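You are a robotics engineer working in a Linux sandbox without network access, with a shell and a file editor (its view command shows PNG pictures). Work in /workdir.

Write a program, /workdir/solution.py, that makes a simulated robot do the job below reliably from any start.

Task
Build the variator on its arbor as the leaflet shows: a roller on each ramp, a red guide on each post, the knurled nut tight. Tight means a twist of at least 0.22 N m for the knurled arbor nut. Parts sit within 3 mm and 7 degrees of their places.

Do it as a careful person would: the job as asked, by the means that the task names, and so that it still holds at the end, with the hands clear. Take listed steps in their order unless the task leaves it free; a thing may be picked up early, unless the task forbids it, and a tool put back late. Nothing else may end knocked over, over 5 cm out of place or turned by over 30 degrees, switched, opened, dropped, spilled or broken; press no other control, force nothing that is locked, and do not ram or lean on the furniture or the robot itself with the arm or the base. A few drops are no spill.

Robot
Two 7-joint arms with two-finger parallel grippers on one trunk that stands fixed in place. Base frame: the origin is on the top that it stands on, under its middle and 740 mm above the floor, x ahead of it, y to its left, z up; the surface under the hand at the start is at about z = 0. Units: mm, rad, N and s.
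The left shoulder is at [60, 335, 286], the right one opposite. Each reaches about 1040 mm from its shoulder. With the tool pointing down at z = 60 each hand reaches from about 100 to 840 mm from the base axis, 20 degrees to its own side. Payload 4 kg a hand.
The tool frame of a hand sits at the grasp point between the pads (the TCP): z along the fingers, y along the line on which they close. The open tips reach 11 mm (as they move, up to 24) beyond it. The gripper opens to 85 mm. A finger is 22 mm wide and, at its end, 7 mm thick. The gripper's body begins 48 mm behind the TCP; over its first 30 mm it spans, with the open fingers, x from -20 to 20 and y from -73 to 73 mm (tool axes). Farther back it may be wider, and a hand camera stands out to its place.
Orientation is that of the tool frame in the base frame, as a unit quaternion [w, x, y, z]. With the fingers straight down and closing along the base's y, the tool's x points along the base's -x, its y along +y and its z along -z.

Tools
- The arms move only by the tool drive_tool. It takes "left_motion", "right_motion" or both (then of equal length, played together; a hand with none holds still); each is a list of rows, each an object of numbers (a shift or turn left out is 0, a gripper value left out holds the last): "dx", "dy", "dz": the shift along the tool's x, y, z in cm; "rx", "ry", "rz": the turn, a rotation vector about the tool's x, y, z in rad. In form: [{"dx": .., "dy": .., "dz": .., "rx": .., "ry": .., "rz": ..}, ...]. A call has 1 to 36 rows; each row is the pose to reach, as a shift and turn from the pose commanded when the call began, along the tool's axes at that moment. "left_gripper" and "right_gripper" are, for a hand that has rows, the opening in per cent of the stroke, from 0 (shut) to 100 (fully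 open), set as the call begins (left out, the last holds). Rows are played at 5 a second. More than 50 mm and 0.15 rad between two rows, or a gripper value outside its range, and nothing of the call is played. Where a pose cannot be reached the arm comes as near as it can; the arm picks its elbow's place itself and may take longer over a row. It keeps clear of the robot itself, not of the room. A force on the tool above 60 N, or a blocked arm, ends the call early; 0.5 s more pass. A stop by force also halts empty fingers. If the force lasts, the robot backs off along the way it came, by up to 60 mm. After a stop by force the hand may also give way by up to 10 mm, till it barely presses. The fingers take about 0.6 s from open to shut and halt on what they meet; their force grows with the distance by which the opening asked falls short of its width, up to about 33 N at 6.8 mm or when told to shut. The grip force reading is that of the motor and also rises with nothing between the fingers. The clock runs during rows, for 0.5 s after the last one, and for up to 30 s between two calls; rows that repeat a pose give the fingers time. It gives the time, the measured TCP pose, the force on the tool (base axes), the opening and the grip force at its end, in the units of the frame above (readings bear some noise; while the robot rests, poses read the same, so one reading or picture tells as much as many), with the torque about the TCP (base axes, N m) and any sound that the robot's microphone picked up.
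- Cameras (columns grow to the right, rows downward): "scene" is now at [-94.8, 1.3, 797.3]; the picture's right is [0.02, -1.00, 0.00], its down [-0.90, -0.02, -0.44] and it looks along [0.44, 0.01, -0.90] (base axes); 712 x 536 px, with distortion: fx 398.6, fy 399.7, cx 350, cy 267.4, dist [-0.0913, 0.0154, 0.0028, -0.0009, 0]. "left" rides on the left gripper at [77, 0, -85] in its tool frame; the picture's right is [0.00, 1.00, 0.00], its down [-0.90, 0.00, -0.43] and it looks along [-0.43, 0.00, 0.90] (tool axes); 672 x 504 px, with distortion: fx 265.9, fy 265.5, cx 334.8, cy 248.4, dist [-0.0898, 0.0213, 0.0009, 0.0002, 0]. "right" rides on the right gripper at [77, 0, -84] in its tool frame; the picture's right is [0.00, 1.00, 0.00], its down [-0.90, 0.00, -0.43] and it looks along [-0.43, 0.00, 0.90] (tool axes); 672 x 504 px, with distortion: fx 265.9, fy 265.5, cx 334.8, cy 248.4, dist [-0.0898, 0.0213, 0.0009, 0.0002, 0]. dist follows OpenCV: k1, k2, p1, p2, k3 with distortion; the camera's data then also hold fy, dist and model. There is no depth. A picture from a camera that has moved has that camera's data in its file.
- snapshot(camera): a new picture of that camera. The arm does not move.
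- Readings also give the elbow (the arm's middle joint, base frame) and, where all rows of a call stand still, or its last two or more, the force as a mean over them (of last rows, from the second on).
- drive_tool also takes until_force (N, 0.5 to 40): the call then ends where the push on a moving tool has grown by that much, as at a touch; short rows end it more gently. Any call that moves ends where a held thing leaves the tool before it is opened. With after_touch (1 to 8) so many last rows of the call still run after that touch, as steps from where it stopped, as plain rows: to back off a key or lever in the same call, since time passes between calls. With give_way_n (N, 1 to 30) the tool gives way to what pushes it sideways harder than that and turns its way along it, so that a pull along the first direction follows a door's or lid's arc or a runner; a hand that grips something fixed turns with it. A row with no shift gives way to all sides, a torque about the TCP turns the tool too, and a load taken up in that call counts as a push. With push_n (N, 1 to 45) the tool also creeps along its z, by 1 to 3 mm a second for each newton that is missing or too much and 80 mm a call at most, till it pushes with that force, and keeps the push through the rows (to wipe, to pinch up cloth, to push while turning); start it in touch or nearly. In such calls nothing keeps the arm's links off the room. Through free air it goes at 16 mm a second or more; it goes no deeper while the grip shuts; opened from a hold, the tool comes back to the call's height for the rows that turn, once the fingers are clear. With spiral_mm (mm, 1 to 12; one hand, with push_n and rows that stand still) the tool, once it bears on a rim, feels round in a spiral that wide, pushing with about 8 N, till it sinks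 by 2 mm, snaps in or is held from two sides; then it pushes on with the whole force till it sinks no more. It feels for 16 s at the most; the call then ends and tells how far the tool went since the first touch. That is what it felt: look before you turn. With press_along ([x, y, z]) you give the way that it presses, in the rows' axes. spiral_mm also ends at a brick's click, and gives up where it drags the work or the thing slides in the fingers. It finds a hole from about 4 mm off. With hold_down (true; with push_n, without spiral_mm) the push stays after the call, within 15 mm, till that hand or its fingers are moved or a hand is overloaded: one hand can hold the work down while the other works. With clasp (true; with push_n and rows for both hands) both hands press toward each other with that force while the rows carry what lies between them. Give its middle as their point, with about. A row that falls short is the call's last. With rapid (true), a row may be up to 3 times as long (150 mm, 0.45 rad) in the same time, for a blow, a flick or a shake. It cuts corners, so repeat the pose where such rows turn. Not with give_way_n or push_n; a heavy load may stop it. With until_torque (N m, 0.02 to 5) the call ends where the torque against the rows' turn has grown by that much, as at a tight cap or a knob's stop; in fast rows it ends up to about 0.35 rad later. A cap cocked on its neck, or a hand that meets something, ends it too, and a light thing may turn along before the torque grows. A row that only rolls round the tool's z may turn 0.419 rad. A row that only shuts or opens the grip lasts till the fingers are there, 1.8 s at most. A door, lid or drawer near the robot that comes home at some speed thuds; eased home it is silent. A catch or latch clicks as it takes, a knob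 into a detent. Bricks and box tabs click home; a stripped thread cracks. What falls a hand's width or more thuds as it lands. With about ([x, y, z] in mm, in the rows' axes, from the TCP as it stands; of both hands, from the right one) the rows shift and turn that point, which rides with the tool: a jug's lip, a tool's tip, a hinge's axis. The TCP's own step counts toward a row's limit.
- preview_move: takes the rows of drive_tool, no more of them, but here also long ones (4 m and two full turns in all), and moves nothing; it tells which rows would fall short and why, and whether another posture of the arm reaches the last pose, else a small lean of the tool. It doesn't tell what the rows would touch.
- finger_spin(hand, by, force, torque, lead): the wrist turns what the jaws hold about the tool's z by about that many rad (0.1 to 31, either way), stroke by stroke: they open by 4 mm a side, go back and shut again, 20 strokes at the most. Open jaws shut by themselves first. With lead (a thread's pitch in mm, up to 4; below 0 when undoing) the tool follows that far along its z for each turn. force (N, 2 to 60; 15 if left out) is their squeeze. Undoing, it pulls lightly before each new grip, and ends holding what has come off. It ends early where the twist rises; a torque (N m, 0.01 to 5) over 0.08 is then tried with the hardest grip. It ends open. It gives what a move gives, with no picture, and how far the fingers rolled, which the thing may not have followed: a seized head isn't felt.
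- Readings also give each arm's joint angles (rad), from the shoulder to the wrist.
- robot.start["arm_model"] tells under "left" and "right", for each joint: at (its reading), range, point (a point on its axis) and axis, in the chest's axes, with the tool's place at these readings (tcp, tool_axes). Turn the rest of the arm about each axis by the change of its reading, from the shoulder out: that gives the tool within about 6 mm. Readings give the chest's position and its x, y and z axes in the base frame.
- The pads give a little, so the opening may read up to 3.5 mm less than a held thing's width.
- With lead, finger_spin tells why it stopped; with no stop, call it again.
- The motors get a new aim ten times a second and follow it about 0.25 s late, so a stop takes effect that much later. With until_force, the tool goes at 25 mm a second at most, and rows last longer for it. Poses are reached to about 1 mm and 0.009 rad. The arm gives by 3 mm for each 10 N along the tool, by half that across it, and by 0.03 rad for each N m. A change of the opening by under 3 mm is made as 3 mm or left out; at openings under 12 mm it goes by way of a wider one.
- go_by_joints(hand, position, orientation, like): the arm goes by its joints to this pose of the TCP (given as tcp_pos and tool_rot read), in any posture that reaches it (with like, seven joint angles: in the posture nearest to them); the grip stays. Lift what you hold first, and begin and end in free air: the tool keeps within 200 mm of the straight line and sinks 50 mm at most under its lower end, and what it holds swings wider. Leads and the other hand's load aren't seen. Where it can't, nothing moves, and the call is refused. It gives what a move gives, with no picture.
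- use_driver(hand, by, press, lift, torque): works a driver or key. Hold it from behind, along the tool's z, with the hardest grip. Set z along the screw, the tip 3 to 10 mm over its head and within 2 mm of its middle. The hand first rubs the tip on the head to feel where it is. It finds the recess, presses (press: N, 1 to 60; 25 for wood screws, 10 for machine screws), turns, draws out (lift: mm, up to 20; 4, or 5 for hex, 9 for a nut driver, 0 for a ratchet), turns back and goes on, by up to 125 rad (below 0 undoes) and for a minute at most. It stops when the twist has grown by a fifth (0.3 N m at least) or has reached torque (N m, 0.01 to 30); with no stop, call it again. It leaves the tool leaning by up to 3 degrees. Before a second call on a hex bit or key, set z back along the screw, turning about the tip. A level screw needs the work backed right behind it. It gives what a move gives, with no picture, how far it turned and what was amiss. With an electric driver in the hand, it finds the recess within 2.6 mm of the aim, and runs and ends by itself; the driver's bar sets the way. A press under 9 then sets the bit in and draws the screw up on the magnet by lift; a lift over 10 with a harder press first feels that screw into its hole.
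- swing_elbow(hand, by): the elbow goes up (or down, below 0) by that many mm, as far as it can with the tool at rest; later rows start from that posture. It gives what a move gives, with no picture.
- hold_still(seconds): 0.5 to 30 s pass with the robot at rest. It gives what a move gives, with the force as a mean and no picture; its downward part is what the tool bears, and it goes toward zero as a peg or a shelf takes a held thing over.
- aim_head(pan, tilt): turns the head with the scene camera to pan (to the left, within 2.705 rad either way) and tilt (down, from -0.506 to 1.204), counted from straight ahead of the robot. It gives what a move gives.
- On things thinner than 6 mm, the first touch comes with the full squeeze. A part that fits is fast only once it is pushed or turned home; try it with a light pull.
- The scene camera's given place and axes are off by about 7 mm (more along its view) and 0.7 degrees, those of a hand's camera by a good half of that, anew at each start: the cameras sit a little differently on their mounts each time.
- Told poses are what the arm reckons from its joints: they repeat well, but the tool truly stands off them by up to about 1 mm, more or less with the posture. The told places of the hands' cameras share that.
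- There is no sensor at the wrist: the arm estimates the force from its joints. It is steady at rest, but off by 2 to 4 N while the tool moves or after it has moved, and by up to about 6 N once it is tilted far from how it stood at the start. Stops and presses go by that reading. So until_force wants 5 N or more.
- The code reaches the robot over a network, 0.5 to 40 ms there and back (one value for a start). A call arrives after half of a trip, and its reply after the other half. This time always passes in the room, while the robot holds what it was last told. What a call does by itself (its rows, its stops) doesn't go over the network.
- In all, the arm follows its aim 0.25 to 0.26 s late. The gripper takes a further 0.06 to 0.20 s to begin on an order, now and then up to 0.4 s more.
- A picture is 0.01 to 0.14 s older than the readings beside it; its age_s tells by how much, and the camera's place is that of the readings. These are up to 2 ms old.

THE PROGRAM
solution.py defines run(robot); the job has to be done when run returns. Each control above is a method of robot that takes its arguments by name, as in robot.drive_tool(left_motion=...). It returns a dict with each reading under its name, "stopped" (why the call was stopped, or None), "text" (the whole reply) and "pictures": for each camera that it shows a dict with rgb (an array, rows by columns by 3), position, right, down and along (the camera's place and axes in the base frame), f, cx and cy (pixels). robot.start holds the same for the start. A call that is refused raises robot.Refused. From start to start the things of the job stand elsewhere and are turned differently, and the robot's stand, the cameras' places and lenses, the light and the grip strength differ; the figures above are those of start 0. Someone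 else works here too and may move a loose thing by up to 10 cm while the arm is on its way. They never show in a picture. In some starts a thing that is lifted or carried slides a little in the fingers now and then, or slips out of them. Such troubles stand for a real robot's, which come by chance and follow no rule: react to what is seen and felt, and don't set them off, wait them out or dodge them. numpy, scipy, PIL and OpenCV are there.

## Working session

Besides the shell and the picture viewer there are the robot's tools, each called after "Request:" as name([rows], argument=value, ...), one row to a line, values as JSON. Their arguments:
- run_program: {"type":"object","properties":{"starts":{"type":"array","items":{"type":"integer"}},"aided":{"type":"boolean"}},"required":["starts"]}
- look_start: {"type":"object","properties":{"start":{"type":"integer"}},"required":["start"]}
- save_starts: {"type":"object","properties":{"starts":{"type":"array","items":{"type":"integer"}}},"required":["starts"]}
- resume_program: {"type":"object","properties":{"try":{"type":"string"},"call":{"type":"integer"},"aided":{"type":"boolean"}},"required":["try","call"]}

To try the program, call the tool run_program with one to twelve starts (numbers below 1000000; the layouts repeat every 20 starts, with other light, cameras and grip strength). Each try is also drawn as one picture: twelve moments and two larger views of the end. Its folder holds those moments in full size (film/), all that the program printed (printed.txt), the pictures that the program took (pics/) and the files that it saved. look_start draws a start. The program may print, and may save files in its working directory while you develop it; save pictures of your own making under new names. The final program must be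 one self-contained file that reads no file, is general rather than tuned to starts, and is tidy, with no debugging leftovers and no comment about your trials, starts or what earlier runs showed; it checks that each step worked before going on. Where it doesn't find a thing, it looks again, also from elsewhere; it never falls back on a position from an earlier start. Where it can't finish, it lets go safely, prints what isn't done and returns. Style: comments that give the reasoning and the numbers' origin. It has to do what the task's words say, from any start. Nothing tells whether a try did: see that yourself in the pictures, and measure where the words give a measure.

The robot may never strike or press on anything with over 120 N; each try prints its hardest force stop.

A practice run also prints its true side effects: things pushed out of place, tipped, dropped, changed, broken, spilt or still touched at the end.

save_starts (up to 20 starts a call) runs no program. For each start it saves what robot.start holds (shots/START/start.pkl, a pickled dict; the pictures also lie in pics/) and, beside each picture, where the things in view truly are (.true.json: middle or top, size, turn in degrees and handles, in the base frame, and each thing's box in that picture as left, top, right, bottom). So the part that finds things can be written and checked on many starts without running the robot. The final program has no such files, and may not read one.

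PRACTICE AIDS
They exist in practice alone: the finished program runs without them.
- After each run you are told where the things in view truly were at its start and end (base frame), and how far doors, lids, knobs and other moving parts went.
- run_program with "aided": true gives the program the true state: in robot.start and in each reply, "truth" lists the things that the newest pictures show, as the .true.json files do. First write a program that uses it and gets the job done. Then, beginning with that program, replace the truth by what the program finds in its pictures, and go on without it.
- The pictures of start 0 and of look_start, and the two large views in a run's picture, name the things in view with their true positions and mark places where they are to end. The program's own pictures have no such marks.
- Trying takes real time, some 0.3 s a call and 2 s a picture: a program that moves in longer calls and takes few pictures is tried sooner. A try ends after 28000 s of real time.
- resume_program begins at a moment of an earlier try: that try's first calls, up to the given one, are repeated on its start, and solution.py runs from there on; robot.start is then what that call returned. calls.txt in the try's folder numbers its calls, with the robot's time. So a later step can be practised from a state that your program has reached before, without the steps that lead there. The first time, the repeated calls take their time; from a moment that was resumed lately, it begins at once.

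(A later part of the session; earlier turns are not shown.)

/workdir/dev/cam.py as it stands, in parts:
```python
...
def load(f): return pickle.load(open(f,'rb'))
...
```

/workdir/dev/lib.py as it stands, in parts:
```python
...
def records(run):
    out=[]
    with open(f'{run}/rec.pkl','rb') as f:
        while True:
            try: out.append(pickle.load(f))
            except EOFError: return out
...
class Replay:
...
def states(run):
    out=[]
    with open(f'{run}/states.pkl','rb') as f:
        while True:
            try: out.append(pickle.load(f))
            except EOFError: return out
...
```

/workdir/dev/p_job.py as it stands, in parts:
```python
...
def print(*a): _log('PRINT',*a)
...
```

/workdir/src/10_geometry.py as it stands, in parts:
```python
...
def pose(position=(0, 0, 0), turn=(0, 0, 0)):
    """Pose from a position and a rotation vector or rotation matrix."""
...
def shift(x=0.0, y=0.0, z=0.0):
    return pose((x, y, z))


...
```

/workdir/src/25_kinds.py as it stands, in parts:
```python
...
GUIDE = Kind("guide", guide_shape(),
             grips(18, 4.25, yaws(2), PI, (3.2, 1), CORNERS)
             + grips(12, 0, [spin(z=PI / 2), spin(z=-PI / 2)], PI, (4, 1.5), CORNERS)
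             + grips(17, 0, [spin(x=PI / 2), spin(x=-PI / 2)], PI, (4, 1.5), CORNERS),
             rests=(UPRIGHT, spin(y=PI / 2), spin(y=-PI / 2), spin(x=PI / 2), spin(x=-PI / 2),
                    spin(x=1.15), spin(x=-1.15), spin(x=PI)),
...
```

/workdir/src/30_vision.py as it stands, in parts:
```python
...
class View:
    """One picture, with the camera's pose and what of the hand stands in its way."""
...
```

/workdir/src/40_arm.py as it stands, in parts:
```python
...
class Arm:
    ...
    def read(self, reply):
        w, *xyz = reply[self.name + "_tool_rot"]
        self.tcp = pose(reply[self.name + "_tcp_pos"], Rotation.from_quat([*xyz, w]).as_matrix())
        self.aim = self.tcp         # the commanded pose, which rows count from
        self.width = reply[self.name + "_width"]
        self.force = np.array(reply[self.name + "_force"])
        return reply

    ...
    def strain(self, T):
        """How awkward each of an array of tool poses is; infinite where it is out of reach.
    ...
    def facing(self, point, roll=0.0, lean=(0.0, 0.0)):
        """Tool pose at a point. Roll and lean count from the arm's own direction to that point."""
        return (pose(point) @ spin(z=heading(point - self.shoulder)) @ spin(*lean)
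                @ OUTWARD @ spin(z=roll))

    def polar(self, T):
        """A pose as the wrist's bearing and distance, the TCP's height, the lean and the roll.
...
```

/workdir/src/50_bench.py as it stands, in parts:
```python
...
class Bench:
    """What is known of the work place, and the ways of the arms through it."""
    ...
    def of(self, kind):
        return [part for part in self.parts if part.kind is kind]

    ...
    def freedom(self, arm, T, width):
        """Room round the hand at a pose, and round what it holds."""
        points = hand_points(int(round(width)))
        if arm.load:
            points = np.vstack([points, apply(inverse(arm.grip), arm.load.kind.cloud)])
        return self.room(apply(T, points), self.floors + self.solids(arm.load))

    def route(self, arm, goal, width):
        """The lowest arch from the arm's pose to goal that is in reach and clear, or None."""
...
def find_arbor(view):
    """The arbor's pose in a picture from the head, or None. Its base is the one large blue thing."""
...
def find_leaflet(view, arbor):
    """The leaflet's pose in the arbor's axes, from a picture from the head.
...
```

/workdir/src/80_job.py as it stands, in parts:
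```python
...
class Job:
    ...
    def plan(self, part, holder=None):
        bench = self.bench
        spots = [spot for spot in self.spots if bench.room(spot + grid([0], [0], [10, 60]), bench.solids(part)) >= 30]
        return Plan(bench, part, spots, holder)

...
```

```bash
cd /workdir && grep -v -E "held true|  stack|hover" runs/016_start1/log.txt | cut -c1-330 | awk '/CHECKPOINT 8/{f=1} f' | head -100
```

```text
[372 415s] CHECKPOINT 8 missing [] cpu 93
[381 422s] FOUND roller [255.29 -39.91  21.  ] tilt 90 yaw -1.3 m 0.66 true-est [-0.29 -0.09  0.  ] tilt 90 yaw -90.0
[381 422s]   plan right cost 2.7 span 14 seat rise 5.25 lean 0.00 [ 4.    0.   27.98]
[387 429s]   grip [ 0.12  0.15 -0.28] width 13.9 14 [-0.9  1.3  1.2]
[392 434s]   load 0.38 [-0.14  0.08 -0.05] [-0.   -0.    0.16] w 13.9
[392 434s]   pulley [0.   0.01 0.  ] 0.0 -> 0.3 deg 0.77
[392 434s]   put seat [359.29 116.21  82.55] rise 5.25 lean 0.00
[394 438s]   pause [-0.14  0.08  5.91]
[395 440s]   down False [ 0.46 -0.42  0.21] [ 0.1 -0.1  2.3]
[407 448s]   pulley [0.39 0.13 0.  ] 0.3 -> -1.6 deg 0.80
[407 448s] FOUND roller [360.44 115.65  77.3 ] tilt 90 yaw -179.4 m 0.60 true-est [ 0.56  0.35 -0.3 ] tilt 90 yaw -89.0
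[407 448s]   seat off [-0.09 -0.38 -0.  ] angle 2.2
[407 448s] CHECKPOINT 9 missing [] cpu 97
[416 455s] FOUND ramp plate [415.07 -79.67  20.  ] tilt 0 yaw 0.0 m 0.81 true-est [-0.07 -0.33  0.12] tilt 0 yaw -90.0
[416 455s]   plan right cost 0.1 span 26 seat rise 0.0 lean 0.00 [-0.    0.   29.81]
[422 462s]   grip [ 0.46 -0.53  0.19] width 25.2 26 [-0.1  0.8 -0.3]
[427 467s]   load 0.54 [-0.4  -0.02  0.09] [ 0.03 -0.53 -0.2 ] w 25.2
[427 467s]   pulley [-0.08  0.21  0.  ] -1.6 -> -1.7 deg 0.80
[427 467s]   put seat [360.08  90.44  90.  ] rise 0.0 lean 0.01
[429 469s]   pause [-0.52 -0.57 27.1 ]
[430 472s]   down False [-0.12  0.03 -0.2 ] [0.1 0.3 0.2]
[442 479s]   pulley [-0.09 -0.08  0.  ] -1.7 -> -1.6 deg 0.74
[442 479s] FOUND ramp plate [360.32  90.66  90.03] tilt 0 yaw -1.7 m 0.71 true-est [-0.32 -0.66  0.1 ] tilt 0 yaw -92.0
[442 479s]   seat off [0.24 0.22 0.03] angle 0.1
[442 479s] CHECKPOINT 10 missing [] cpu 101
[451 487s] FOUND guide [ 164.45 -209.67    8.5 ] tilt 0 yaw 80.4 m 0.72 true-est [-0.45 -0.33  0.5 ] tilt 0 yaw 81.0
[451 487s]   plan left cost 2.1 span 18 seat rise 0.0 lean 0.00 [-0.   -0.   25.44]
[460 504s]   grip [-0.4  -0.57  0.46] width 18.0 18 [2.  1.1 0.2]
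[465 510s]   load 0.61 [0.12 0.45 0.11] [ 0.05 -0.02 -0.  ] w 18.0
[465 510s]   pulley [0.47 0.16 0.  ] -1.6 -> -1.8 deg 0.63
[465 510s]   ramp plate [-0.02  0.3   0.  ] -1.7 -> -1.8 deg 0.53
[465 510s]   put seat [322.29  91.12  93.5 ] rise 0.0 lean 0.00
[467 514s]   pause [ 0.11 -0.27 16.19]
[468 515s]   down False [ 0.11 -0.07 -1.51] [-0.1  2.6  0.7]
[480 523s]   pulley [-0.94  0.45  0.  ] -1.8 -> -1.2 deg 0.73
[480 523s]   ramp plate [-0.03  0.46  0.  ] -1.8 -> -1.1 deg 0.67
[480 523s] FOUND guide [322.88  91.22  94.49] tilt 0 yaw 178.8 m 0.63 true-est [ 0.12 -0.22 -0.49] tilt 0 yaw 179.0
[480 523s]   seat off [1.09 0.08 0.99] angle 0.1
[480 523s] CHECKPOINT 11 missing [] cpu 107
[489 532s] FOUND guide [ 380.   -184.89   20.5 ] tilt 0 yaw -80.0 m 0.65 true-est [ 0.   -0.11  0.5 ] tilt 0 yaw -80.0
[489 532s]   plan left cost 0.8 span 18 seat rise 0.0 lean 0.00 [ 0.   -0.   25.44]
[495 541s]   grip [ 0.43  0.28 -0.24] width 18.0 18 [-1.3  0.6  0.7]
[500 545s]   load 0.49 [-0.05  0.24  0.05] [-0.13 -0.04  0.83] w 18.0
[500 545s]   pulley [ 0.35 -1.13  0.  ] -1.2 -> -0.9 deg 0.64
[500 545s]   ramp plate [ 0.47 -1.11  0.  ] -1.1 -> -1.8 deg 0.61
[500 545s]   put seat [378.57  56.48  94.25] rise 0.75 lean 0.00
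[502 549s]   pause [-0.5   0.17 14.9 ]
[503 550s]   down False [ 0.2  -0.33 -1.  ] [-0.8  0.8  0.7]
[515 559s]   pulley [0.29 0.12 0.  ] -0.9 -> -1.1 deg 0.74
[515 559s]   ramp plate [0.12 0.13 0.  ] -1.8 -> -1.0 deg 0.65
[515 559s] FOUND guide [379.11  56.47  93.73] tilt 0 yaw -60.9 m 0.56 true-est [-0.11  0.53  0.27] tilt 0 yaw -61.0
[515 559s]   seat off [ 0.17 -0.22  0.23] angle 0.2
[515 559s] CHECKPOINT 12 missing [] cpu 113
[524 568s] FOUND guide [ 328.87 -243.96   20.5 ] tilt 0 yaw 123.6 m 0.64 true-est [ 0.13 -0.04  0.5 ] tilt 0 yaw 124.0
[524 568s]   plan left cost 1.0 span 18 seat rise 0.0 lean 0.00 [-0.   -0.   25.44]
[530 575s]   grip [-0.69 -0.41  0.46] width 18.0 18 [-1.7  1.9  3.1]
[535 581s]   load 0.68 [0.66 0.08 0.27] [-0.01 -0.43  0.28] w 18.0
[535 581s]   pulley [-0.33  0.13  0.  ] -1.1 -> -0.8 deg 0.71
[535 581s]   ramp plate [-0.27  0.51  0.  ] -1.0 -> -1.1 deg 0.66
[535 581s]   put seat [379.58 122.82  94.25] rise 0.75 lean 0.00
[537 584s]   pause [ 0.58  0.06 15.59]
[538 586s]   down False [-0.02 -0.54 -0.81] [0.9 0.5 2.2]
[550 595s]   pulley [0.25 0.34 0.  ] -0.8 -> -1.6 deg 0.72
[550 595s]   ramp plate [-0.36 -0.35  0.  ] -1.1 -> -1.4 deg 0.68
[550 595s] FOUND guide [379.56 122.18  94.12] tilt 0 yaw 58.6 m 0.60 true-est [ 0.44  0.82 -0.12] tilt 0 yaw 59.0
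[550 595s]   seat off [-0.28 -0.45  0.62] angle 0.2
[550 595s] CHECKPOINT 13 missing [] cpu 120
[559 605s] FOUND washer [ 435.06 -185.14   21.5 ] tilt 0 yaw -27.9 m 0.81 true-est [-0.06  0.14  0.5 ] tilt 0 yaw -90.0
[559 605s]   plan left cost 0.3 span 30 seat rise 0.25 lean 0.00 [-0.    0.   20.71]
[565 611s]   grip [-0.04  0.26  0.29] width 29.3 30 [0.7 0.6 0.2]
[570 616s]   load 0.56 [0.67 0.22 0.41] [ 0.03  1.44 -0.  ] w 29.3
[570 616s]   pulley [ 0.07 -0.21  0.  ] -1.6 -> -1.8 deg 0.73
[570 616s]   ramp plate [-0.09 -0.32  0.  ] -1.4 -> 2.3 deg 0.54
[570 616s]   put seat [360.07  90.05 103.75] rise 0.25 lean 0.01
[572 619s]   pause [ 0.18  0.27 15.13]
[573 620s]   down False [ 0.48 -0.23  0.23] [0.3 1.1 3.7]
[585 628s]   pulley [-0.   -0.14  0.  ] -1.8 -> -1.7 deg 0.68
[585 628s]   ramp plate [0.06 0.04 0.  ] 2.3 -> -5.7 deg 0.62
[585 628s] FOUND washer [359.77  90.43 103.  ] tilt 0 yaw -95.5 m 0.79 true-est [0.23 0.57 1.  ] tilt 0 yaw -67.0
[585 628s]   seat off [-0.3   0.38 -0.5 ] angle 0.0
[585 628s] CHECKPOINT 14 missing [] cpu 124
[594 636s] FOUND nut [164.8  310.66   7.5 ] tilt 0 yaw -0.0 m 0.50 true-est [0.2  0.34 0.5 ] tilt 0 yaw 173.0
[594 636s]   plan right cost 1.2 span 34 seat rise 0.0 lean 0.00 [-0.   -0.   17.84]
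[603 652s]   grip [-0.48 -0.    0.06] width 33.6 34 [-0.7  0.1  1.2]
[608 657s]   load 0.45 [-0.66 -0.11 -0.29] [-0.   -1.84  0.  ] w 33.6
[608 657s]   pulley [0.21 0.5  0.  ] -1.7 -> -1.5 deg 0.74
[608 657s]   ramp plate [0.09 0.26 0.  ] -5.7 -> 3.5 deg 0.56
[608 657s]   put seat [359.94  90.35 112.5 ] rise 0.0 lean 0.02
[610 662s]    stop: drive_tool stopped in row 11 (right hand): the force on the tool changed by as much as was asked; the commanded pose now lies on the row's line, as far along as the tool g
[610 662s]   nut down True [-0.2  -0.44  7.89] [0.  1.3 0.6]
[612 728s]   spin [0.5  0.66 4.79] [-0.2  0.4  0.3] 49.9 {'stopped': None, 'time_s': 727.7, 'fingers rolled': 16.232, 'strokes': 6, 'pictures': {}}
[614 787s]   spin [-0.6  -0.04  2.39] [-0.9  0.3 -0.2] 50.4 {'stopped': None, 'time_s': 787.4, 'fingers rolled': 12.566, 'strokes': 5, 'pictures': {}}
[616 841s]    stop: finger_spin the twist at the wrist rose to the torque asked for
[616 841s]   spin [-0.1   0.06  0.89] [ 0.1  1.5 -1.5] 50.4 {'stopped': 'the twist at the wrist rose to the torque asked for', 'time_s': 840.8, 'fingers rolled': 8.762, 'strokes': 5, 'pictures': {}}
[627 849s]   pulley [-0.21  0.01  0.  ] -1.5 -> -1.6 deg 0.71
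[627 849s]   ramp plate [-0.07  0.18  0.  ] 3.5 -> 0.9 deg 0.61
[627 849s] FOUND nut [359.67  90.47 112.86] tilt 0 yaw 105.7 m 0.60 true-est [ 0.33 -0.47 -0.86] tilt 0 yaw 179.0
[627 849s]   seat off [-0.27  0.11  0.36] angle 0.0
[627 849s] CHECKPOINT 15 missing [] cpu 129
```

```bash
cd /workdir && for s in 1 3 6; do echo == $s; grep -E "pause|down|PRINT|spiral" runs/016_start$s/log.txt | cut -c1-150 | paste -sd' ' | sed 's/\[[0-9]* [0-9]*s\]   pause/\npause/g; s/  */ /g' | cut -c1-260; done; tail -12 runs/016_start8/log.txt
```

```text
== 1

pause [-0.24 0.04 63.73] [109 151s] down False [-0.04 0.34 0.13] [-2.4 -1.3 5.1] 
pause [-0.1 -0.08 60.38] [144 186s] down False [ 0.3 -0.08 0.08] [-0.6 -0.3 4.7] 
pause [ 0.23 0.92 60.47] [179 224s] down False [-0.07 0.12 -0.03] [-0.2 0.8 -0.3] 
pause [ 0.53 -0.01 5.62] [214 260s] down False [ 0.23 -0.11 -0.08] [ 0.1 -1.7 4.7] 
pause [-0.39 -0.24 6.23] [249 293s] down False [-0.19 -0.24 0.03] [ 0.1 -1.3 3.7] 
pause [-0.25 -0. 5.58] [284 329s] down False [-0.35 0.4 0.18] [ 0. -0.7 1.9] 
pause [-0.53 -0.21 4.93] [319 365s] down False [1.57 0.19 1.73] [-0.5 -0.3 5.7] 
pause [ 0.08 -0.12 5.23] [325 371s] down False [ 0.08 -0.12 0.43] [ 1.8 -0.9 3.7] 
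pause [-0.03 -0.48 5.44] [360 406s] down False [0.47 0.32 0.14] [0.8 1. 3.3] 
pause [-0.14 0.08 5.91] [395 440s] down False [ 0.46 -0.42 0.21] [ 0.1 -0.1 2.3] 
pause [-0.52 -0.57 27.1 ] [430 472s] down False [-0.12 0.03 -0.2 ] [0.1 0.3 0.2] 
pause [ 0.11 -0.27 16.19] [468 515s] down False [ 0.11 -0.07 -1.51] [-0.1 2.6 0.7] 
pause [-0.5 0.17 14.9 ] [503 550s] down False [ 0.2 -0.33 -1. ] [-0.8 0.8 0.7] 
pause [ 0.58 0.06 15.59] [538 586s] down False [-0.02 -0.54 -0.81] [0.9 0.5 2.2] 
pause [ 0.18 0.27 15.13] [573 620s] down False [ 0.48 -0.23 0.23] [0.3 1.1 3.7] [610 662s] nut down True [-0.2 -0.44 7.89] [0. 1.3 0.6]
== 3

pause [-0.7 0.39 63.04] [109 149s] down False [ 0.5 0.29 -0.26] [ 0.2 -1.5 2. ] 
pause [ 0.5 -0.34 60.11] [144 183s] down False [-0.2 0.26 0.11] [-0.1 -1.6 3.2] 
pause [-0.24 -0.03 59.74] [179 219s] down False [0.66 0.57 0.44] [ 1.2 -0.9 0.9] 
pause [-0.22 0.25 5.45] [214 253s] down False [-0.32 -0.15 -0.05] [-0.2 -1.1 3.8] 
pause [-0.11 -0.05 6.05] [249 285s] down False [-0.51 0.35 0.35] [-0.8 -1.6 4.6] 
pause [0.28 0.5 5.15] [284 320s] down False [-0.22 -0. -0.35] [0.9 0.1 2.7] 
pause [ 0.08 -0.28 4.85] [319 354s] down False [ 0.08 0.22 -0.25] [ 0.2 -1.2 3. ] 
pause [-0.66 -0.22 5.85] [354 386s] down False [ 1.24 0.18 -0.35] [ 0.2 -0.6 2.8] 
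pause [-0.33 -0.14 5.78] [389 419s] down False [ 0.37 -0.14 0.38] [-0.4 -0.6 4.8] 
pause [-0.22 -0.53 25.78] [424 449s] down False [-0.12 0.07 -0.22] [ 0.3 -0.5 1.8] 
pause [0.54 0.55 4.87] [459 484s] down False [-0.36 -0.65 -0.03] [0. 0.1 5.4] 
pause [-0.52 0.48 15.9 ] [485 512s] down False [ 0.58 -0.52 0.1 ] [ 0.1 -1.6 4.5] 
pause [ 0.19 -0.23 15.55] [520 546s] down False [-0.61 0.17 0.05] [ 0.2 -1.1 2.1] [551 578s] PRINT the right arm was held up: stopped in row 6 (right hand): the held thing left the tool; the commanded pose is now the measured one [561 583s] PRINT The guide is 
pause [ 0.75 -1.07 4.31] [648 716s] down False [ 0.25 0.73 -0.69] [ 1.6 -0.7 2.6] 
pause [-0.57 0.28 15.01] [675 747s] down True [-0.27 -0.12 12.61] [ 0. -1.2 3.5] 
pause [-0.5 -0.3 16. ] [681 752s] down False [ 0.2 0.4 -1.6] [ 0. -1.6 4. ] 
pause [-0.01 0.42 14.69] [716 788s] down False [-0.01 -0.58 -0.61] [ 1.1 -1.6 3.5] 
pause [-0.43 -0.61 4.79] [754 828s] down False [ 0.67 0.29 -0.71] [-1.5 -1.3 1.5] [779 854s] nut down True [-0.16 0.26 7.41] [-0.2 -0.7 1.4]
== 6

pause [ 0.01 1.09 63.46] [109 147s] down False [-0.09 0.49 2.26] [ 2.1 -2.8 10.9] 
pause [ 0.4 -0.4 59.84] [144 179s] down False [-0.5 0.4 0.44] [ 0.4 -0.5 3.9] 
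pause [ 0.37 0.24 60.1 ] [179 215s] down False [ 0.17 -0.56 0.1 ] [ 0.9 -0.6 3.5] 
pause [-0.59 -0.08 5.15] [214 249s] down False [ 0.41 0.72 -0.05] [ 0.7 -0.7 3.3] 
pause [0.17 0.25 6.36] [249 281s] down False [-0.13 0.25 0.46] [-0.5 -1.4 5.9] 
pause [0.31 0.67 5.44] [284 316s] down False [-0.19 0.17 -0.46] [-0.3 -1.8 3.3] 
pause [0.03 0.54 6. ] [319 350s] down False [ 0.13 -0.36 -0.1 ] [ 1.6 -0.3 4.2] 
pause [-0.01 -0.31 4.61] [354 384s] down False [ 0.19 0.99 -0.49] [ 0.1 -2.7 4.4] 
pause [0.81 0.4 6.12] [389 416s] down False [0.11 0.2 0.22] [-0.1 -1.2 5.4] 
pause [-0.24 0.02 26.95] [424 446s] down False [-0.04 -0.28 -0.15] [ 0.6 -1.2 4.2] 
pause [-0.09 -0.55 14.61] [462 488s] down False [-0.29 0.35 -0.79] [ 0.1 -2.5 1.1] [491 514s] PRINT no clear way for the left arm [491 514s] PRINT no clear way for the left arm [491 514s] PRINT no clear way for the left arm [491 514s] PRINT no clear way for th
    job.get_bearings()  #DEV
    ~~~~~~~~~~~~~~~~^^
  File "solution.py", line 1428, in get_bearings
    bench.park(bench.arms[0])
    ~~~~~~~~~~^^^^^^^^^^^^^^^
  File "solution.py", line 875, in park
    self.travel(arm, arm.facing(arm.shoulder + (250, arm.side * 250, 0)))
    ~~~~~~~~~~~^^^^^^^^^^^^^^^^^^^^^^^^^^^^^^^^^^^^^^^^^^^^^^^^^^^^^^^^^^
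  File "solution.py", line 870, in travel
    raise Miss(f"no clear way for the {arm.name} arm")
<run_path>.Miss: no clear way for the left arm
```

View /workdir/runs/016_start1/film.png

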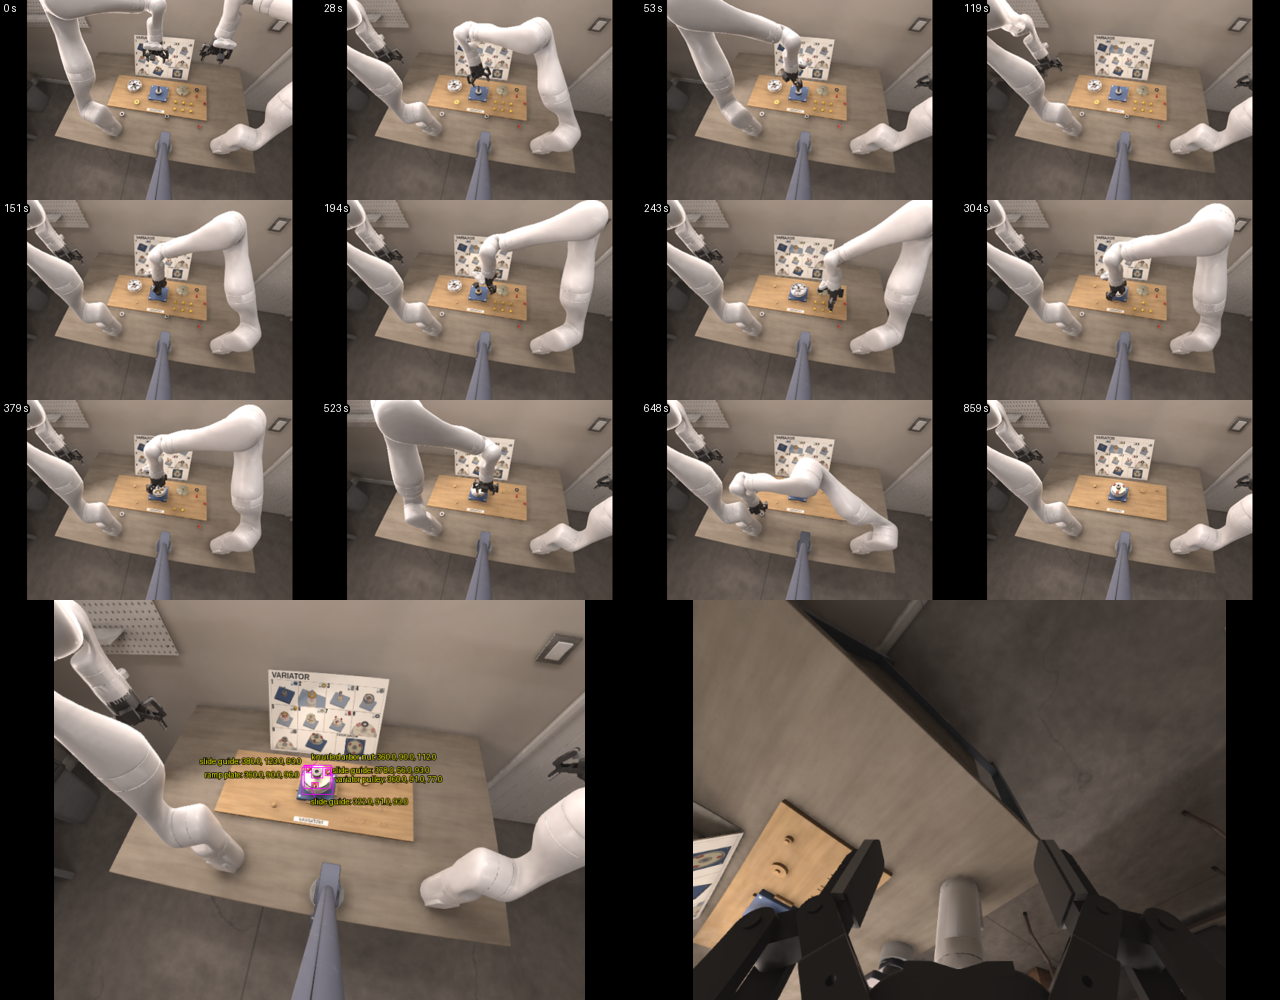

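```bash
cd /workdir && python - <<'E'
exec(open('/workdir/dev/lib.py').read())
for run in ('016_start1','016_start3'):
    R=records('runs/'+run)
    for i,(n,k,r) in enumerate(R):
        if n=='finger_spin':
            print(i,k,r['right_moment'],r['left_moment'],[l for l in r['text'].split('\n') if not l.startswith(('left','right','chest','head','truth'))][:8], [ (x['centre'],x['yaw'],x['tilt']) for x in R[i+1][2].get('truth',[]) if 'nut' in x['name']])
    print({k for n,_,r in R for k in r})
E
grep -v -E "held true|  stack|hover|pause|pulley \[|plate \[" runs/016_start3/log.txt | cut -c1-200 | awk '/CHECKPOINT 10/{f=1} f' | head -90; tail -25 runs/016_start6/log.txt | head -8
```

```text
612 {'hand': 'right', 'by': 20, 'lead': 1.25, 'torque': 0.33} [0.1, -0.01, -0.1] [0.02, 0.01, -0.1] ['time_s: 727.7', 'fingers rolled: 16.232', 'strokes: 6'] [([360.0, 90.0, 117.0], -15.0, 0)]
614 {'hand': 'right', 'by': 20, 'lead': 1.25, 'torque': 0.33} [0.06, -0.1, -0.09] [0.03, 0.04, -0.1] ['time_s: 787.4', 'fingers rolled: 12.566', 'strokes: 5'] [([360.0, 90.0, 114.0], -16.0, 0)]
616 {'hand': 'right', 'by': 20, 'lead': 1.25, 'torque': 0.33} [-0.07, 0.0, -0.03] [0.0, 0.02, -0.09] ['time_s: 840.8', 'fingers rolled: 8.762', 'strokes: 5', 'stopped: the twist at the wrist rose to the torque asked for'] [([360.0, 90.0, 112.0], 179.0, 0)]
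{'truth', 'chest axes', "right joints allow a turn about the tool's z of", 'left_mean force', 'right_tool_rot', 'right_tcp_pos', 'left_force', 'right_mean force', 'left_joint angles', 'left_grasp_force', 'stopped', 'right_width', 'left_elbow', 'right_moment', 'head pan, tilt', 'left_moment', 'right_joint angles', 'arm_model', 'left_tool_rot', 'text', 'left_tcp_pos', 'pictures', 'fingers rolled', 'every row is in reach', 'taken', 'time_s', 'right_grasp_force', "left joints allow a turn about the tool's z of", 'right_elbow', 'strokes', 'right_force', 'stopped in row 11 (right hand)', 'chest position', 'left_width'}
781 {'hand': 'left', 'by': 20, 'lead': 1.25, 'torque': 0.33} [0.06, 0.13, 0.1] [0.08, 0.04, -0.02] ['time_s: 918.2', 'fingers rolled: 16.406', 'strokes: 6'] [([360.0, 91.0, 117.0], 129.0, 0)]
783 {'hand': 'left', 'by': 20, 'lead': 1.25, 'torque': 0.33} [0.04, 0.14, 0.1] [0.15, -0.24, -0.01] ['time_s: 977.8', 'fingers rolled: 12.566', 'strokes: 5'] [([360.0, 91.0, 114.0], 131.0, 0)]
785 {'hand': 'left', 'by': 20, 'lead': 1.25, 'torque': 0.33} [0.02, 0.1, 0.1] [0.24, -0.05, -0.08] ['time_s: 1031.6', 'fingers rolled: 8.762', 'strokes: 5', 'stopped: the twist at the wrist rose to the torque asked for'] [([360.0, 91.0, 112.0], -26.0, 0)]
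{'truth', 'chest axes', 'stopped in row 5 (right hand)', 'stopped in row 6 (right hand)', "right joints allow a turn about the tool's z of", 'stopped in row 11 (left hand)', 'left_mean force', 'right_tool_rot', 'right_tcp_pos', 'left_force', 'right_mean force', 'stopped in row 8 (right hand)', 'left_joint angles', 'left_grasp_force', 'stopped', 'right_width', 'left_elbow', 'right_moment', 'head pan, tilt', 'left_moment', 'right_joint angles', 'arm_model', 'left_tool_rot', 'text', 'left_tcp_pos', 'pictures', 'fingers rolled', 'every row is in reach', 'taken', 'time_s', 'right_grasp_force', "left joints allow a turn about the tool's z of", 'right_elbow', 'strokes', 'right_force', 'chest position', 'left_width'}
[436 457s] CHECKPOINT 10 missing [] cpu 102
[445 465s] FOUND guide [ 471.26 -273.67    8.5 ] tilt 0 yaw 4.6 m 0.56 true-est [ 0.74 -0.33  0.5 ] tilt 0 yaw 5.0
[445 465s]   plan right cost 6.3 span 12 stage rise 0.0 lean 0.00 [-0.   0.  20.5]
[451 475s]   grip [0.16 0.61 0.5 ] width 12.1 12 [-0.6 -0.7  1.4]
[456 480s]   load 0.22 [-0.2  -0.19 -0.06] [-0.04  0.22  0.08] w 12.1
[456 480s]   put stage [ 531.  -162.     8.5] rise 0.0 lean 0.00
[459 484s]   down False [-0.36 -0.65 -0.03] [0.  0.1 5.4]
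[471 491s] FOUND guide [ 530.9  -162.42    8.5 ] tilt 0 yaw -67.4 m 0.62 true-est [ 1.1  -0.58  0.5 ] tilt 0 yaw -68.0
[471 491s]   plan right cost 0.9 span 18 seat rise 0.0 lean 0.00 [ 0.    0.   25.44]
[477 500s]   grip [-0.08 -0.32  0.66] width 18.0 18 [-0.1 -1.   1.2]
[482 507s]   load 0.47 [0.6  0.15 0.2 ] [0.   0.51 0.05] w 18.0
[482 507s]   put seat [381.   122.87  93.5 ] rise 0.0 lean 0.01
[485 512s]   down False [ 0.58 -0.52  0.1 ] [ 0.1 -1.6  4.5]
[497 520s] FOUND guide [381.35 122.83  94.  ] tilt 0 yaw 56.9 m 0.55 true-est [0.65 0.17 0.  ] tilt 0 yaw 56.0
[497 520s]   seat off [0.48 0.07 0.5 ] angle 0.1
[497 520s] CHECKPOINT 11 missing [] cpu 111
[506 528s] FOUND guide [184.41 102.74   8.5 ] tilt 0 yaw 46.7 m 0.73 true-est [0.59 0.26 0.5 ] tilt 0 yaw 47.0
[506 528s]   plan right cost 1.4 span 18 seat rise 0.0 lean 0.00 [ 0.   -0.   25.44]
[512 535s]   grip [-0.39 -0.01  0.06] width 18.0 18 [-0.2  0.   2.5]
[517 541s]   load 0.55 [-0.23 -0.27 -0.04] [-0.15  0.6  -0.13] w 18.0
[517 541s]   put seat [377.27  55.6   93.5 ] rise 0.0 lean 0.01
[520 546s]   down False [-0.61  0.17  0.05] [ 0.2 -1.1  2.1]
[532 556s] FOUND guide [376.94  55.27  93.8 ] tilt 0 yaw -63.1 m 0.62 true-est [ 0.06 -0.27  0.2 ] tilt 0 yaw -63.0
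[532 556s]   seat off [-0.33 -0.67  0.3 ] angle 0.0
[532 556s] CHECKPOINT 12 missing [] cpu 117
[541 564s] FOUND guide [ 452.11 -225.46   20.5 ] tilt 0 yaw -84.7 m 0.69 true-est [ 0.89 -0.54  0.5 ] tilt 0 yaw -85.0
[541 564s]   plan right cost 0.9 span 18 seat rise 0.0 lean 0.00 [ 0.    0.   25.44]
[547 574s]   grip [ 0.6   0.37 -0.34] width 18.0 18 [-1.1 -0.7  1.9]
[551 578s]    stop: drive_tool stopped in row 6 (right hand): the held thing left the tool; the commanded pose is now the measured one
[551 578s] PRINT the right arm was held up: stopped in row 6 (right hand): the held thing left the tool; the commanded pose is now the measured one
[561 583s] PRINT The guide is not where it was; looking round there.
[579 606s] FOUND guide [ 449.39 -165.8    20.5 ] tilt 0 yaw -102.8 m 0.62 true-est [ 0.61 -0.2   0.5 ] tilt 0 yaw -103.0
[579 606s]   plan right cost 2.0 span 18 seat rise 0.75 lean 0.00 [-8.   -0.   25.44]
[585 613s]   grip [ 0.06 -0.66  0.06] width 18.0 18 [-0.4 -0.6  2.6]
[589 617s]    stop: drive_tool stopped in row 8 (right hand): the held thing left the tool; the commanded pose is now the measured one
[589 617s] PRINT the right arm was held up: stopped in row 8 (right hand): the held thing left the tool; the commanded pose is now the measured one
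[599 623s] PRINT The guide is not where it was; looking round there.
[617 648s] FOUND guide [469.39  55.97  18.  ] tilt 90 yaw -60.4 m 0.63 true-est [ 0.61  0.03 -0.  ] tilt 90 yaw -20.0
[617 648s]   plan right cost 12.5 span 18 stage rise 0.0 lean 0.52 [-0.32 -0.   25.52]
[622 666s] PRINT the fingers met something beside the guide
[633 676s] FOUND guide [469.44  56.05  18.  ] tilt 90 yaw 138.3 m 0.68 true-est [ 0.56 -0.05 -0.  ] tilt 90 yaw -20.0
[633 676s]   plan right cost 15.6 span 18 stage rise 0.0 lean 0.52 [-0.32 -0.   25.52]
[639 694s]   grip [ 0.09 -0.75  0.14] width 18.0 18 [ 0.8 -0.8  2.5]
[645 712s]   load 0.46 [ 0.92 -0.13  0.34] [-0.03 -0.27 -0.04] w 18.0
[645 712s]   put stage [ 369.   -189.     21.76] rise 0.0 lean 0.78
[648 716s]   down False [ 0.25  0.73 -0.69] [ 1.6 -0.7  2.6]
[660 725s] FOUND guide [ 373.54 -189.93   20.5 ] tilt 0 yaw -22.9 m 0.66 true-est [ 0.46 -0.07  0.5 ] tilt 0 yaw -23.0
[660 725s]   plan right cost 1.5 span 18 seat rise 0.0 lean 0.00 [ 0.    0.   25.44]
[666 732s]   grip [ 0.53 -0.1   0.06] width 18.0 18 [ 0.1 -1.2  0.8]
[672 742s]   load 0.56 [-0.7   0.06 -0.15] [ 0.07  0.5  -0.41] w 18.0
[672 742s]   put seat [321.46  90.39  94.25] rise 0.75 lean 0.01
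[675 747s]    stop: drive_tool stopped in row 5 (right hand): the force on the tool changed by as much as was asked; the commanded pose now lies on the row's line, as far along as the tool go
[675 747s]   down True [-0.27 -0.12 12.61] [ 0.  -1.2  3.5]
[678 748s]   load 0.58 [ 0.32 -0.19  0.1 ] [ 0.02 -0.06 -0.11] w 18.0
[681 752s]   down False [ 0.2  0.4 -1.6] [ 0.  -1.6  4. ]
[693 761s] FOUND guide [322.46  91.83  93.29] tilt 0 yaw 177.0 m 0.70 true-est [0.54 0.17 0.71] tilt 0 yaw 177.0
[693 761s]   seat off [ 0.77  0.71 -0.21] angle 1.8
[693 761s] CHECKPOINT 13 missing [] cpu 191
[702 771s] FOUND washer [ 434.6  -184.62   21.5 ] tilt 0 yaw -176.7 m 0.85 true-est [ 0.4  -0.38  0.5 ] tilt 0 yaw -90.0
[702 771s]   plan right cost 0.4 span 30 seat rise 0.25 lean 0.00 [ 0.    0.   20.71]
[708 778s]   grip [ 0.32 -0.24 -0.81] width 27.9 30 [ 0.3 -0.1  2.8]
[713 783s]   load 0.52 [-0.52 -0.12  0.08] [-0.04  2.08  0.  ] w 27.9
[713 783s]   put seat [359.36  90.25 103.75] rise 0.25 lean 0.02
[716 788s]   down False [-0.01 -0.58 -0.61] [ 1.1 -1.6  3.5]
[728 794s] FOUND washer [359.91  90.34 103.  ] tilt 0 yaw -120.4 m 0.78 true-est [0.09 0.66 1.  ] tilt 0 yaw -54.0
[728 794s]   seat off [ 0.55  0.09 -0.5 ] angle 0.0
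[728 794s] CHECKPOINT 14 missing [] cpu 195
[737 802s] FOUND nut [284.65 417.09  19.5 ] tilt 0 yaw -165.6 m 0.65 true-est [ 1.35 -0.09  0.5 ] tilt 0 yaw 100.0
[737 802s]   plan left cost 7.9 span 34 stage rise 0.0 lean 0.26 [ 0.    0.   20.84]
[746 819s]   grip [-0.31 -0.18 -0.23] width 34.1 34 [-1.5  0.1  1.4]
[751 824s]   load 0.73 [-0.88 -0.12  0.04] [-0.03 -0.09  0.06] w 34.1
[751 824s]   put stage [450.  225.   19.5] rise 0.0 lean 0.26
[754 828s]   down False [ 0.67  0.29 -0.71] [-1.5 -1.3  1.5]
[766 837s] FOUND nut [451.14 224.06  19.5 ] tilt 0 yaw -15.3 m 0.63 true-est [-0.14 -0.06  0.5 ] tilt 0 yaw 18.0
[766 837s]   plan left cost 0.1 span 34 seat rise 0.0 lean 0.00 [-0.   -0.   17.84]
[772 844s]   grip [ 0.32 -0.63  0.46] width 34.1 34 [0.2 0.9 2.3]
[777 849s]   load 0.47 [ 0.22 -0.1   0.19] [-0.18 -0.47 -0.  ] w 34.1
[777 849s]   put seat [360.45  90.74 112.5 ] rise 0.0 lean 0.01
[779 854s]    stop: drive_tool stopped in row 11 (left hand): the force on the tool changed by as much as was asked; the commanded pose now lies on the row's line, as far along as the tool go
[779 854s]   nut down True [-0.16  0.26  7.41] [-0.2 -0.7  1.4]
[781 918s]   spin [-0.16  0.26  4.31] [-0.1 -0.8 -1.6] 50.8 {'stopped': None, 'time_s': 918.2, 'fingers rolled': 16.406, 'strokes': 6, 'pictures': {}}
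[783 978s]   spin [ 0.04 -0.24  1.51] [-2.1 -0.4  0.2] 50.8 {'stopped': None, 'time_s': 977.8, 'fingers rolled': 12.566, 'strokes': 5, 'pictures': {}}
[785 1032s]    stop: finger_spin the twist at the wrist rose to the torque asked for
[785 1032s]   spin [-0.06  0.16  0.51] [-1.9 -1.1  0. ] 49.9 {'stopped': 'the twist at the wrist rose to the torque asked for', 'time_s': 1031.6, 'fingers rolled': 8.762, 'strokes': 5, 'pictures': {}}
[796 1041s] FOUND nut [360.6   90.42 113.53] tilt 0 yaw 60.3 m 0.61 true-est [-0.6   0.58 -1.53] tilt 0 yaw -26.0
[796 1041s]   seat off [ 0.15 -0.31  1.03] angle 0.0
[796 1041s] CHECKPOINT 15 missing [] cpu 203
[474 495s] CHECKPOINT 11 missing [] cpu 109
[483 504s] FOUND guide [ 382.19 -279.05    8.5 ] tilt 0 yaw -176.2 m 0.67 true-est [-0.19  0.05  0.5 ] tilt 0 yaw -177.0
[483 504s]   plan left cost 6.4 span 12 stage rise 0.0 lean 0.00 [-0.   0.  20.5]
[486 509s]   hover [-0.29 -0.19  0.  ] score 0.65
[489 512s]   grip [ 0.   -0.36  0.6 ] width 11.9 12 [ 2.4 -0.6  0.7]
[491 514s]      held true-est [-0.49 -0.29  0.8 ] tilt 0 yaw -177.0 est tilt 0
[491 514s] PRINT no clear way for the left arm
[491 514s] PRINT no clear way for the left arm
```

```bash
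cd /workdir && nproc && ls -la --time-style=full-iso runs/016_start*/film.png runs/016_start*/log.txt | awk '{print $7,$9}'; cat > /tmp/r1.py <<'E'
exec(open('/workdir/dev/lib.py').read())
class R0:
    def __init__(s,st): s.start=st
    def preview_move(s,**k): return {}
for n in range(20):
    st=pickle.load(open(f'shots/{n}/start.pkl','rb'));b=Bench(R0(st))
    view=View(st['pictures']['scene']);A=find_arbor(view);b.arbor=b.board=A;b.leaflet=A@find_leaflet(view,A)
    print(n,end=' ')
    for arm in b.arms:
        g=arm.facing(arm.shoulder + (250, arm.side * 250, 0))
        print(arm.tcp[:3,3].round(),arm.polar(arm.tcp).round(2)[[0,1,5]],'%.1f'%arm.strain(arm.tcp[None])[0],'%.0f'%b.freedom(arm,arm.tcp,85),b.route(arm,g,85) is not None,end=' | ')
    print()
E
python /tmp/r1.py
```

```text
2
00:00:00.000000000 runs/016_start1/film.png
01:12:40.692638229 runs/016_start1/log.txt
00:00:00.000000000 runs/016_start3/film.png
01:18:30.092652966 runs/016_start3/log.txt
00:00:00.000000000 runs/016_start6/film.png
01:04:44.776618156 runs/016_start6/log.txt
00:00:00.000000000 runs/016_start8/film.png
00:54:07.133778361 runs/016_start8/log.txt
0 [443. 124. 315.] [ -0.49 434.66   2.65] inf 30 True | [ 487. -241.  279.] [  0.21 436.59  -2.94] inf 30 True | 
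1 [444. 118. 257.] [ -0.5  438.98   2.64] inf 30 True | [ 422. -183.  330.] [  0.38 389.73  -2.76] inf 30 True | 
2 [466. 280. 270.] [ -0.12 408.99   3.02] inf 30 True | [ 441. -132.  339.] [  0.48 428.8   -2.67] inf 30 True | 
3 [437. 144. 316.] [ -0.46 420.15   2.68] inf 30 True | [ 463. -285.  314.] [  0.11 404.51  -3.03] inf 30 True | 
4 [423. 183. 262.] [ -0.39 391.62   2.75] inf 30 True | [ 486. -242.  330.] [  0.2  434.4   -2.94] inf 30 True | 
5 [424. 178. 347.] [ -0.4  394.42   2.74] inf 30 True | [ 427. -170.  303.] [  0.41 399.71  -2.73] inf 30 True | 
6 [419. 188. 318.] [ -0.38 386.16   2.77] inf 30 True | [ 424. -178.  336.] [  0.4  394.17  -2.75] inf 30 True | 
7 [445. 116. 290.] [ -0.51 440.45   2.63] inf 30 True | [ 453. -300.  363.] [  0.08 395.04  -3.07] inf 30 True | 
8 [532. 244. 272.] [ -0.18 478.51   2.96] inf 30 False | [ 424. -178.  287.] [  0.4  393.79  -2.74] inf 30 True | 
9 [406. 216. 359.] [ -0.32 363.41   2.82] inf 30 True | [ 434. -152.  263.] [  0.44 413.98  -2.7 ] inf 30 True | 
10 [428. 168. 306.] [ -0.41 401.95   2.73] inf 30 True | [ 484. -247.  269.] [  0.19 431.7   -2.95] inf 30 True | 
11 [422. 180. 283.] [ -0.39 392.3    2.75] inf 30 True | [ 429. -164.  352.] [  0.42 405.04  -2.72] inf 30 True | 
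12 [366.  89. 353.] [ -0.67 389.24   2.47] inf 30 True | [ 480. -256.  269.] [  0.17 425.32  -2.97] inf 30 False | 
13 [440. 134. 302.] [ -0.48 427.53   2.66] inf 30 True | [ 431. -161.  317.] [  0.43 407.31  -2.72] inf 30 True | 
14 [481. 252. 331.] [ -0.18 428.34   2.96] inf 30 False | [ 434. -154.  269.] [  0.44 412.97  -2.7 ] inf 30 True | 
15 [449. 306. 340.] [ -0.06 390.     3.08] inf 30 True | [537. -88. 266.] [  0.47 535.3   -2.67] inf 30 True | 
16 [367.  82. 364.] [ -0.68 394.66   2.46] inf 30 True | [ 472. -270.  280.] [  0.14 415.7   -3.  ] inf 30 True | 
17 [420. 187. 354.] [ -0.38 387.38   2.76] inf 30 True | [ 434. -154.  362.] [  0.44 413.19  -2.7 ] inf 30 True | 
18 [493. 229. 255.] [ -0.23 444.28   2.91] inf 30 True | [ 481. -254.  299.] [  0.18 427.09  -2.96] inf 30 False | 
19 [437. 142. 343.] [ -0.46 421.72   2.68] inf 30 True | [ 494. -226.  272.] [  0.23 445.81  -2.91] inf 30 True | 
```

```bash
cd /workdir && cat > /tmp/r2.py <<'E'
exec(open('/workdir/dev/lib.py').read())
R=records('runs/016_start3')
for i in range(617,624):
    n,k,r=R[i];print(i,n,r.get('right_tcp_pos'),r.get('right_force'),r.get('right_width'),r.get('stopped'),r.get('right_joint angles'),r.get('right_elbow'),len(k.get('right_motion',[])),k.get('right_motion',[0])[-1])
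R=records('runs/016_start6')
for i in range(488,len(R)):
    n,k,r=R[i];print(i,n,r.get('left_tcp_pos'),r.get('left_joint angles'),r.get('text','')[:300] if n=='preview_move' else '')
st=states('runs/016_start6')[-1];J=Job(Replay('runs/016_start6'));b=J.bench
b.arbor,b.board,b.leaflet,J.spots=st['arbor'],st['board'],st['leaflet'],st['spots']
for p,(T,f,n) in zip(b.parts,st['parts']): p.pose,p.fitted,p.staged=T,f,n
arm=b.arms[0];b.active=arm;part=[p for p in b.of(GUIDE) if p.pose[1,3]<-270 and p.pose[0,3]>300][0]
pl=J.plan(part);print(pl.arm.name,pl.goal[:3,3])
arm.read(R[490][2]);arm.grip,arm.span,arm.load=pl.grip,pl.span,part
pl=J.plan(part,arm);g=shift(z=25)@pl.goal@arm.grip
print(arm.polar(arm.aim),arm.polar(g),arm.strain(np.array([arm.aim,g,pl.goal@arm.grip])))
E
python /tmp/r2.py
```

```text
617 snapshot None None None None None None 0 0
618 preview_move None None None None None None 7 {'dx': 2.1842277787622266, 'dy': 6.6842464210934, 'dz': 7.585697634640245, 'rx': 0.3432207022596819, 'ry': 0.4466505300063972, 'rz': -1.2770173440243588}
619 drive_tool [481.2, 51.7, 72.1] [0.3, -1.4, 1.3] 24.4 None [0.188, 1.293, -1.045, 0.935, 0.511, 1.477, 1.869] [457.8, -263.1, 405.9] 14 {'dx': 2.1842277787622266, 'dy': 6.6842464210934, 'dz': 7.585697634640245, 'rx': 0.3432207022596819, 'ry': 0.4466505300063972, 'rz': -1.2770173440243588}
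620 snapshot None None None None None None 0 0
621 drive_tool [481.4, 51.3, 64.3] [0.4, -1.0, 2.4] 24.4 None [0.187, 1.304, -1.04, 0.941, 0.517, 1.463, 1.873] [459.0, -262.9, 401.9] 3 {'dx': -0.4364990231613376, 'dy': 0.010490575695430947, 'dz': 0.6626657903532702, 'rx': 0.004064134974595287, 'ry': 8.544182314880706e-05, 'rz': -0.0049904185369244874}
622 drive_tool [481.5, 52.2, 42.1] [-2.4, -0.8, 5.0] 24.4 None [0.192, 1.326, -1.023, 0.956, 0.534, 1.422, 1.883] [461.0, -261.0, 392.8] 7 {'dx': -1.2061044175105224, 'dy': 0.018832407918472426, 'dz': 2.079705795349702, 'rx': 0.005478658890122369, 'ry': 0.0021672208201975367, 'rz': -0.005659566403580872}
623 drive_tool [481.7, 52.0, 41.3] [-2.0, -0.7, 4.5] 27.5 None [0.195, 1.335, -1.025, 0.941, 0.531, 1.436, 1.897] [462.0, -258.9, 390.0] 1 {'dx': 0.0, 'dy': 0.0, 'dz': 0.0, 'rx': 0.0, 'ry': 0.0, 'rz': 0.0}
488 drive_tool [381.9, -279.4, 29.1] [1.0, 1.215, -0.288, 0.696, 0.281, 1.255, 0.323] 
489 drive_tool [381.9, -279.6, 29.6] [0.998, 1.215, -0.29, 0.696, 0.283, 1.257, 0.332] 
490 drive_tool [381.8, -279.6, 60.4] [1.0, 1.18, -0.293, 0.672, 0.278, 1.312, 0.337] 
491 snapshot None None 
left [540.  387.    8.5]
[ -1.08 688.84  60.4   -0.    -0.     0.44] [  0.12 483.38  54.    -0.    -0.     0.12] [0.57 0.   0.01]
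```

```bash
cd /workdir && python - <<'E'
exec(open('/workdir/dev/lib.py').read())
R=records('runs/016_start3');print(R[0][2]['arm_model']['right']['range'])
for h in('left','right'):
    J=np.array([r[h+'_joint angles'] for n,k,r in R if h+'_joint angles' in r]);print(h,J.min(0),J.max(0),J[0],J[1],J[2],J[3])
    E=np.array([r[h+'_elbow'] for n,k,r in R if h+'_elbow' in r]);print(E.min(0),E.max(0))
print([r['text'] for n,k,r in R if n=='preview_move'][0])
E
cat dev/kin.py | head -5
```

```text
[[-3.05433, 3.05433], [-2.19911, 2.19911], [-3.05433, 3.05433], [0.03491, 2.53073], [-3.05433, 3.05433], [-2.04204, 2.04204], [-3.05433, 3.05433]]
left [-0.61  0.09 -1.31  1.5  -0.34  0.51 -1.81] [0.87 0.84 0.5  2.28 0.91 1.37 3.06] [ 0.07  0.32 -0.54  1.5   0.17  1.37  2.52] [-0.22  0.2  -0.07  1.65  0.01  1.29  1.33] [-0.47  0.14  0.38  1.79 -0.06  1.23  0.07] [-0.47  0.14  0.37  1.79 -0.06  1.23  0.07]
[ 92.  197.8 570.9] [365.8 381.  704.8]
right [-0.77  0.12 -1.45  0.9  -0.15  0.41 -1.98] [1.18 1.35 0.02 2.29 0.83 1.58 2.42] [-0.73  0.62 -1.45  1.54  0.62  1.53  2.42] [-0.73  0.62 -1.45  1.54  0.62  1.53  2.42] [-0.73  0.62 -1.45  1.54  0.62  1.53  2.42] [ 0.58  0.6  -0.62  1.59  0.38  1.07 -0.34]
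[  94.9 -497.1  384.7] [464.  12. 704.]
every row is in reach
import numpy as np, pickle
from scipy.spatial.transform import Rotation as Rot
def fk(m,q):
    R=np.eye(3);t=np.zeros(3);pts=[];axs=[]
    for p,a,q0,qq in zip(m['point'],m['axis'],m['at'],q):
```

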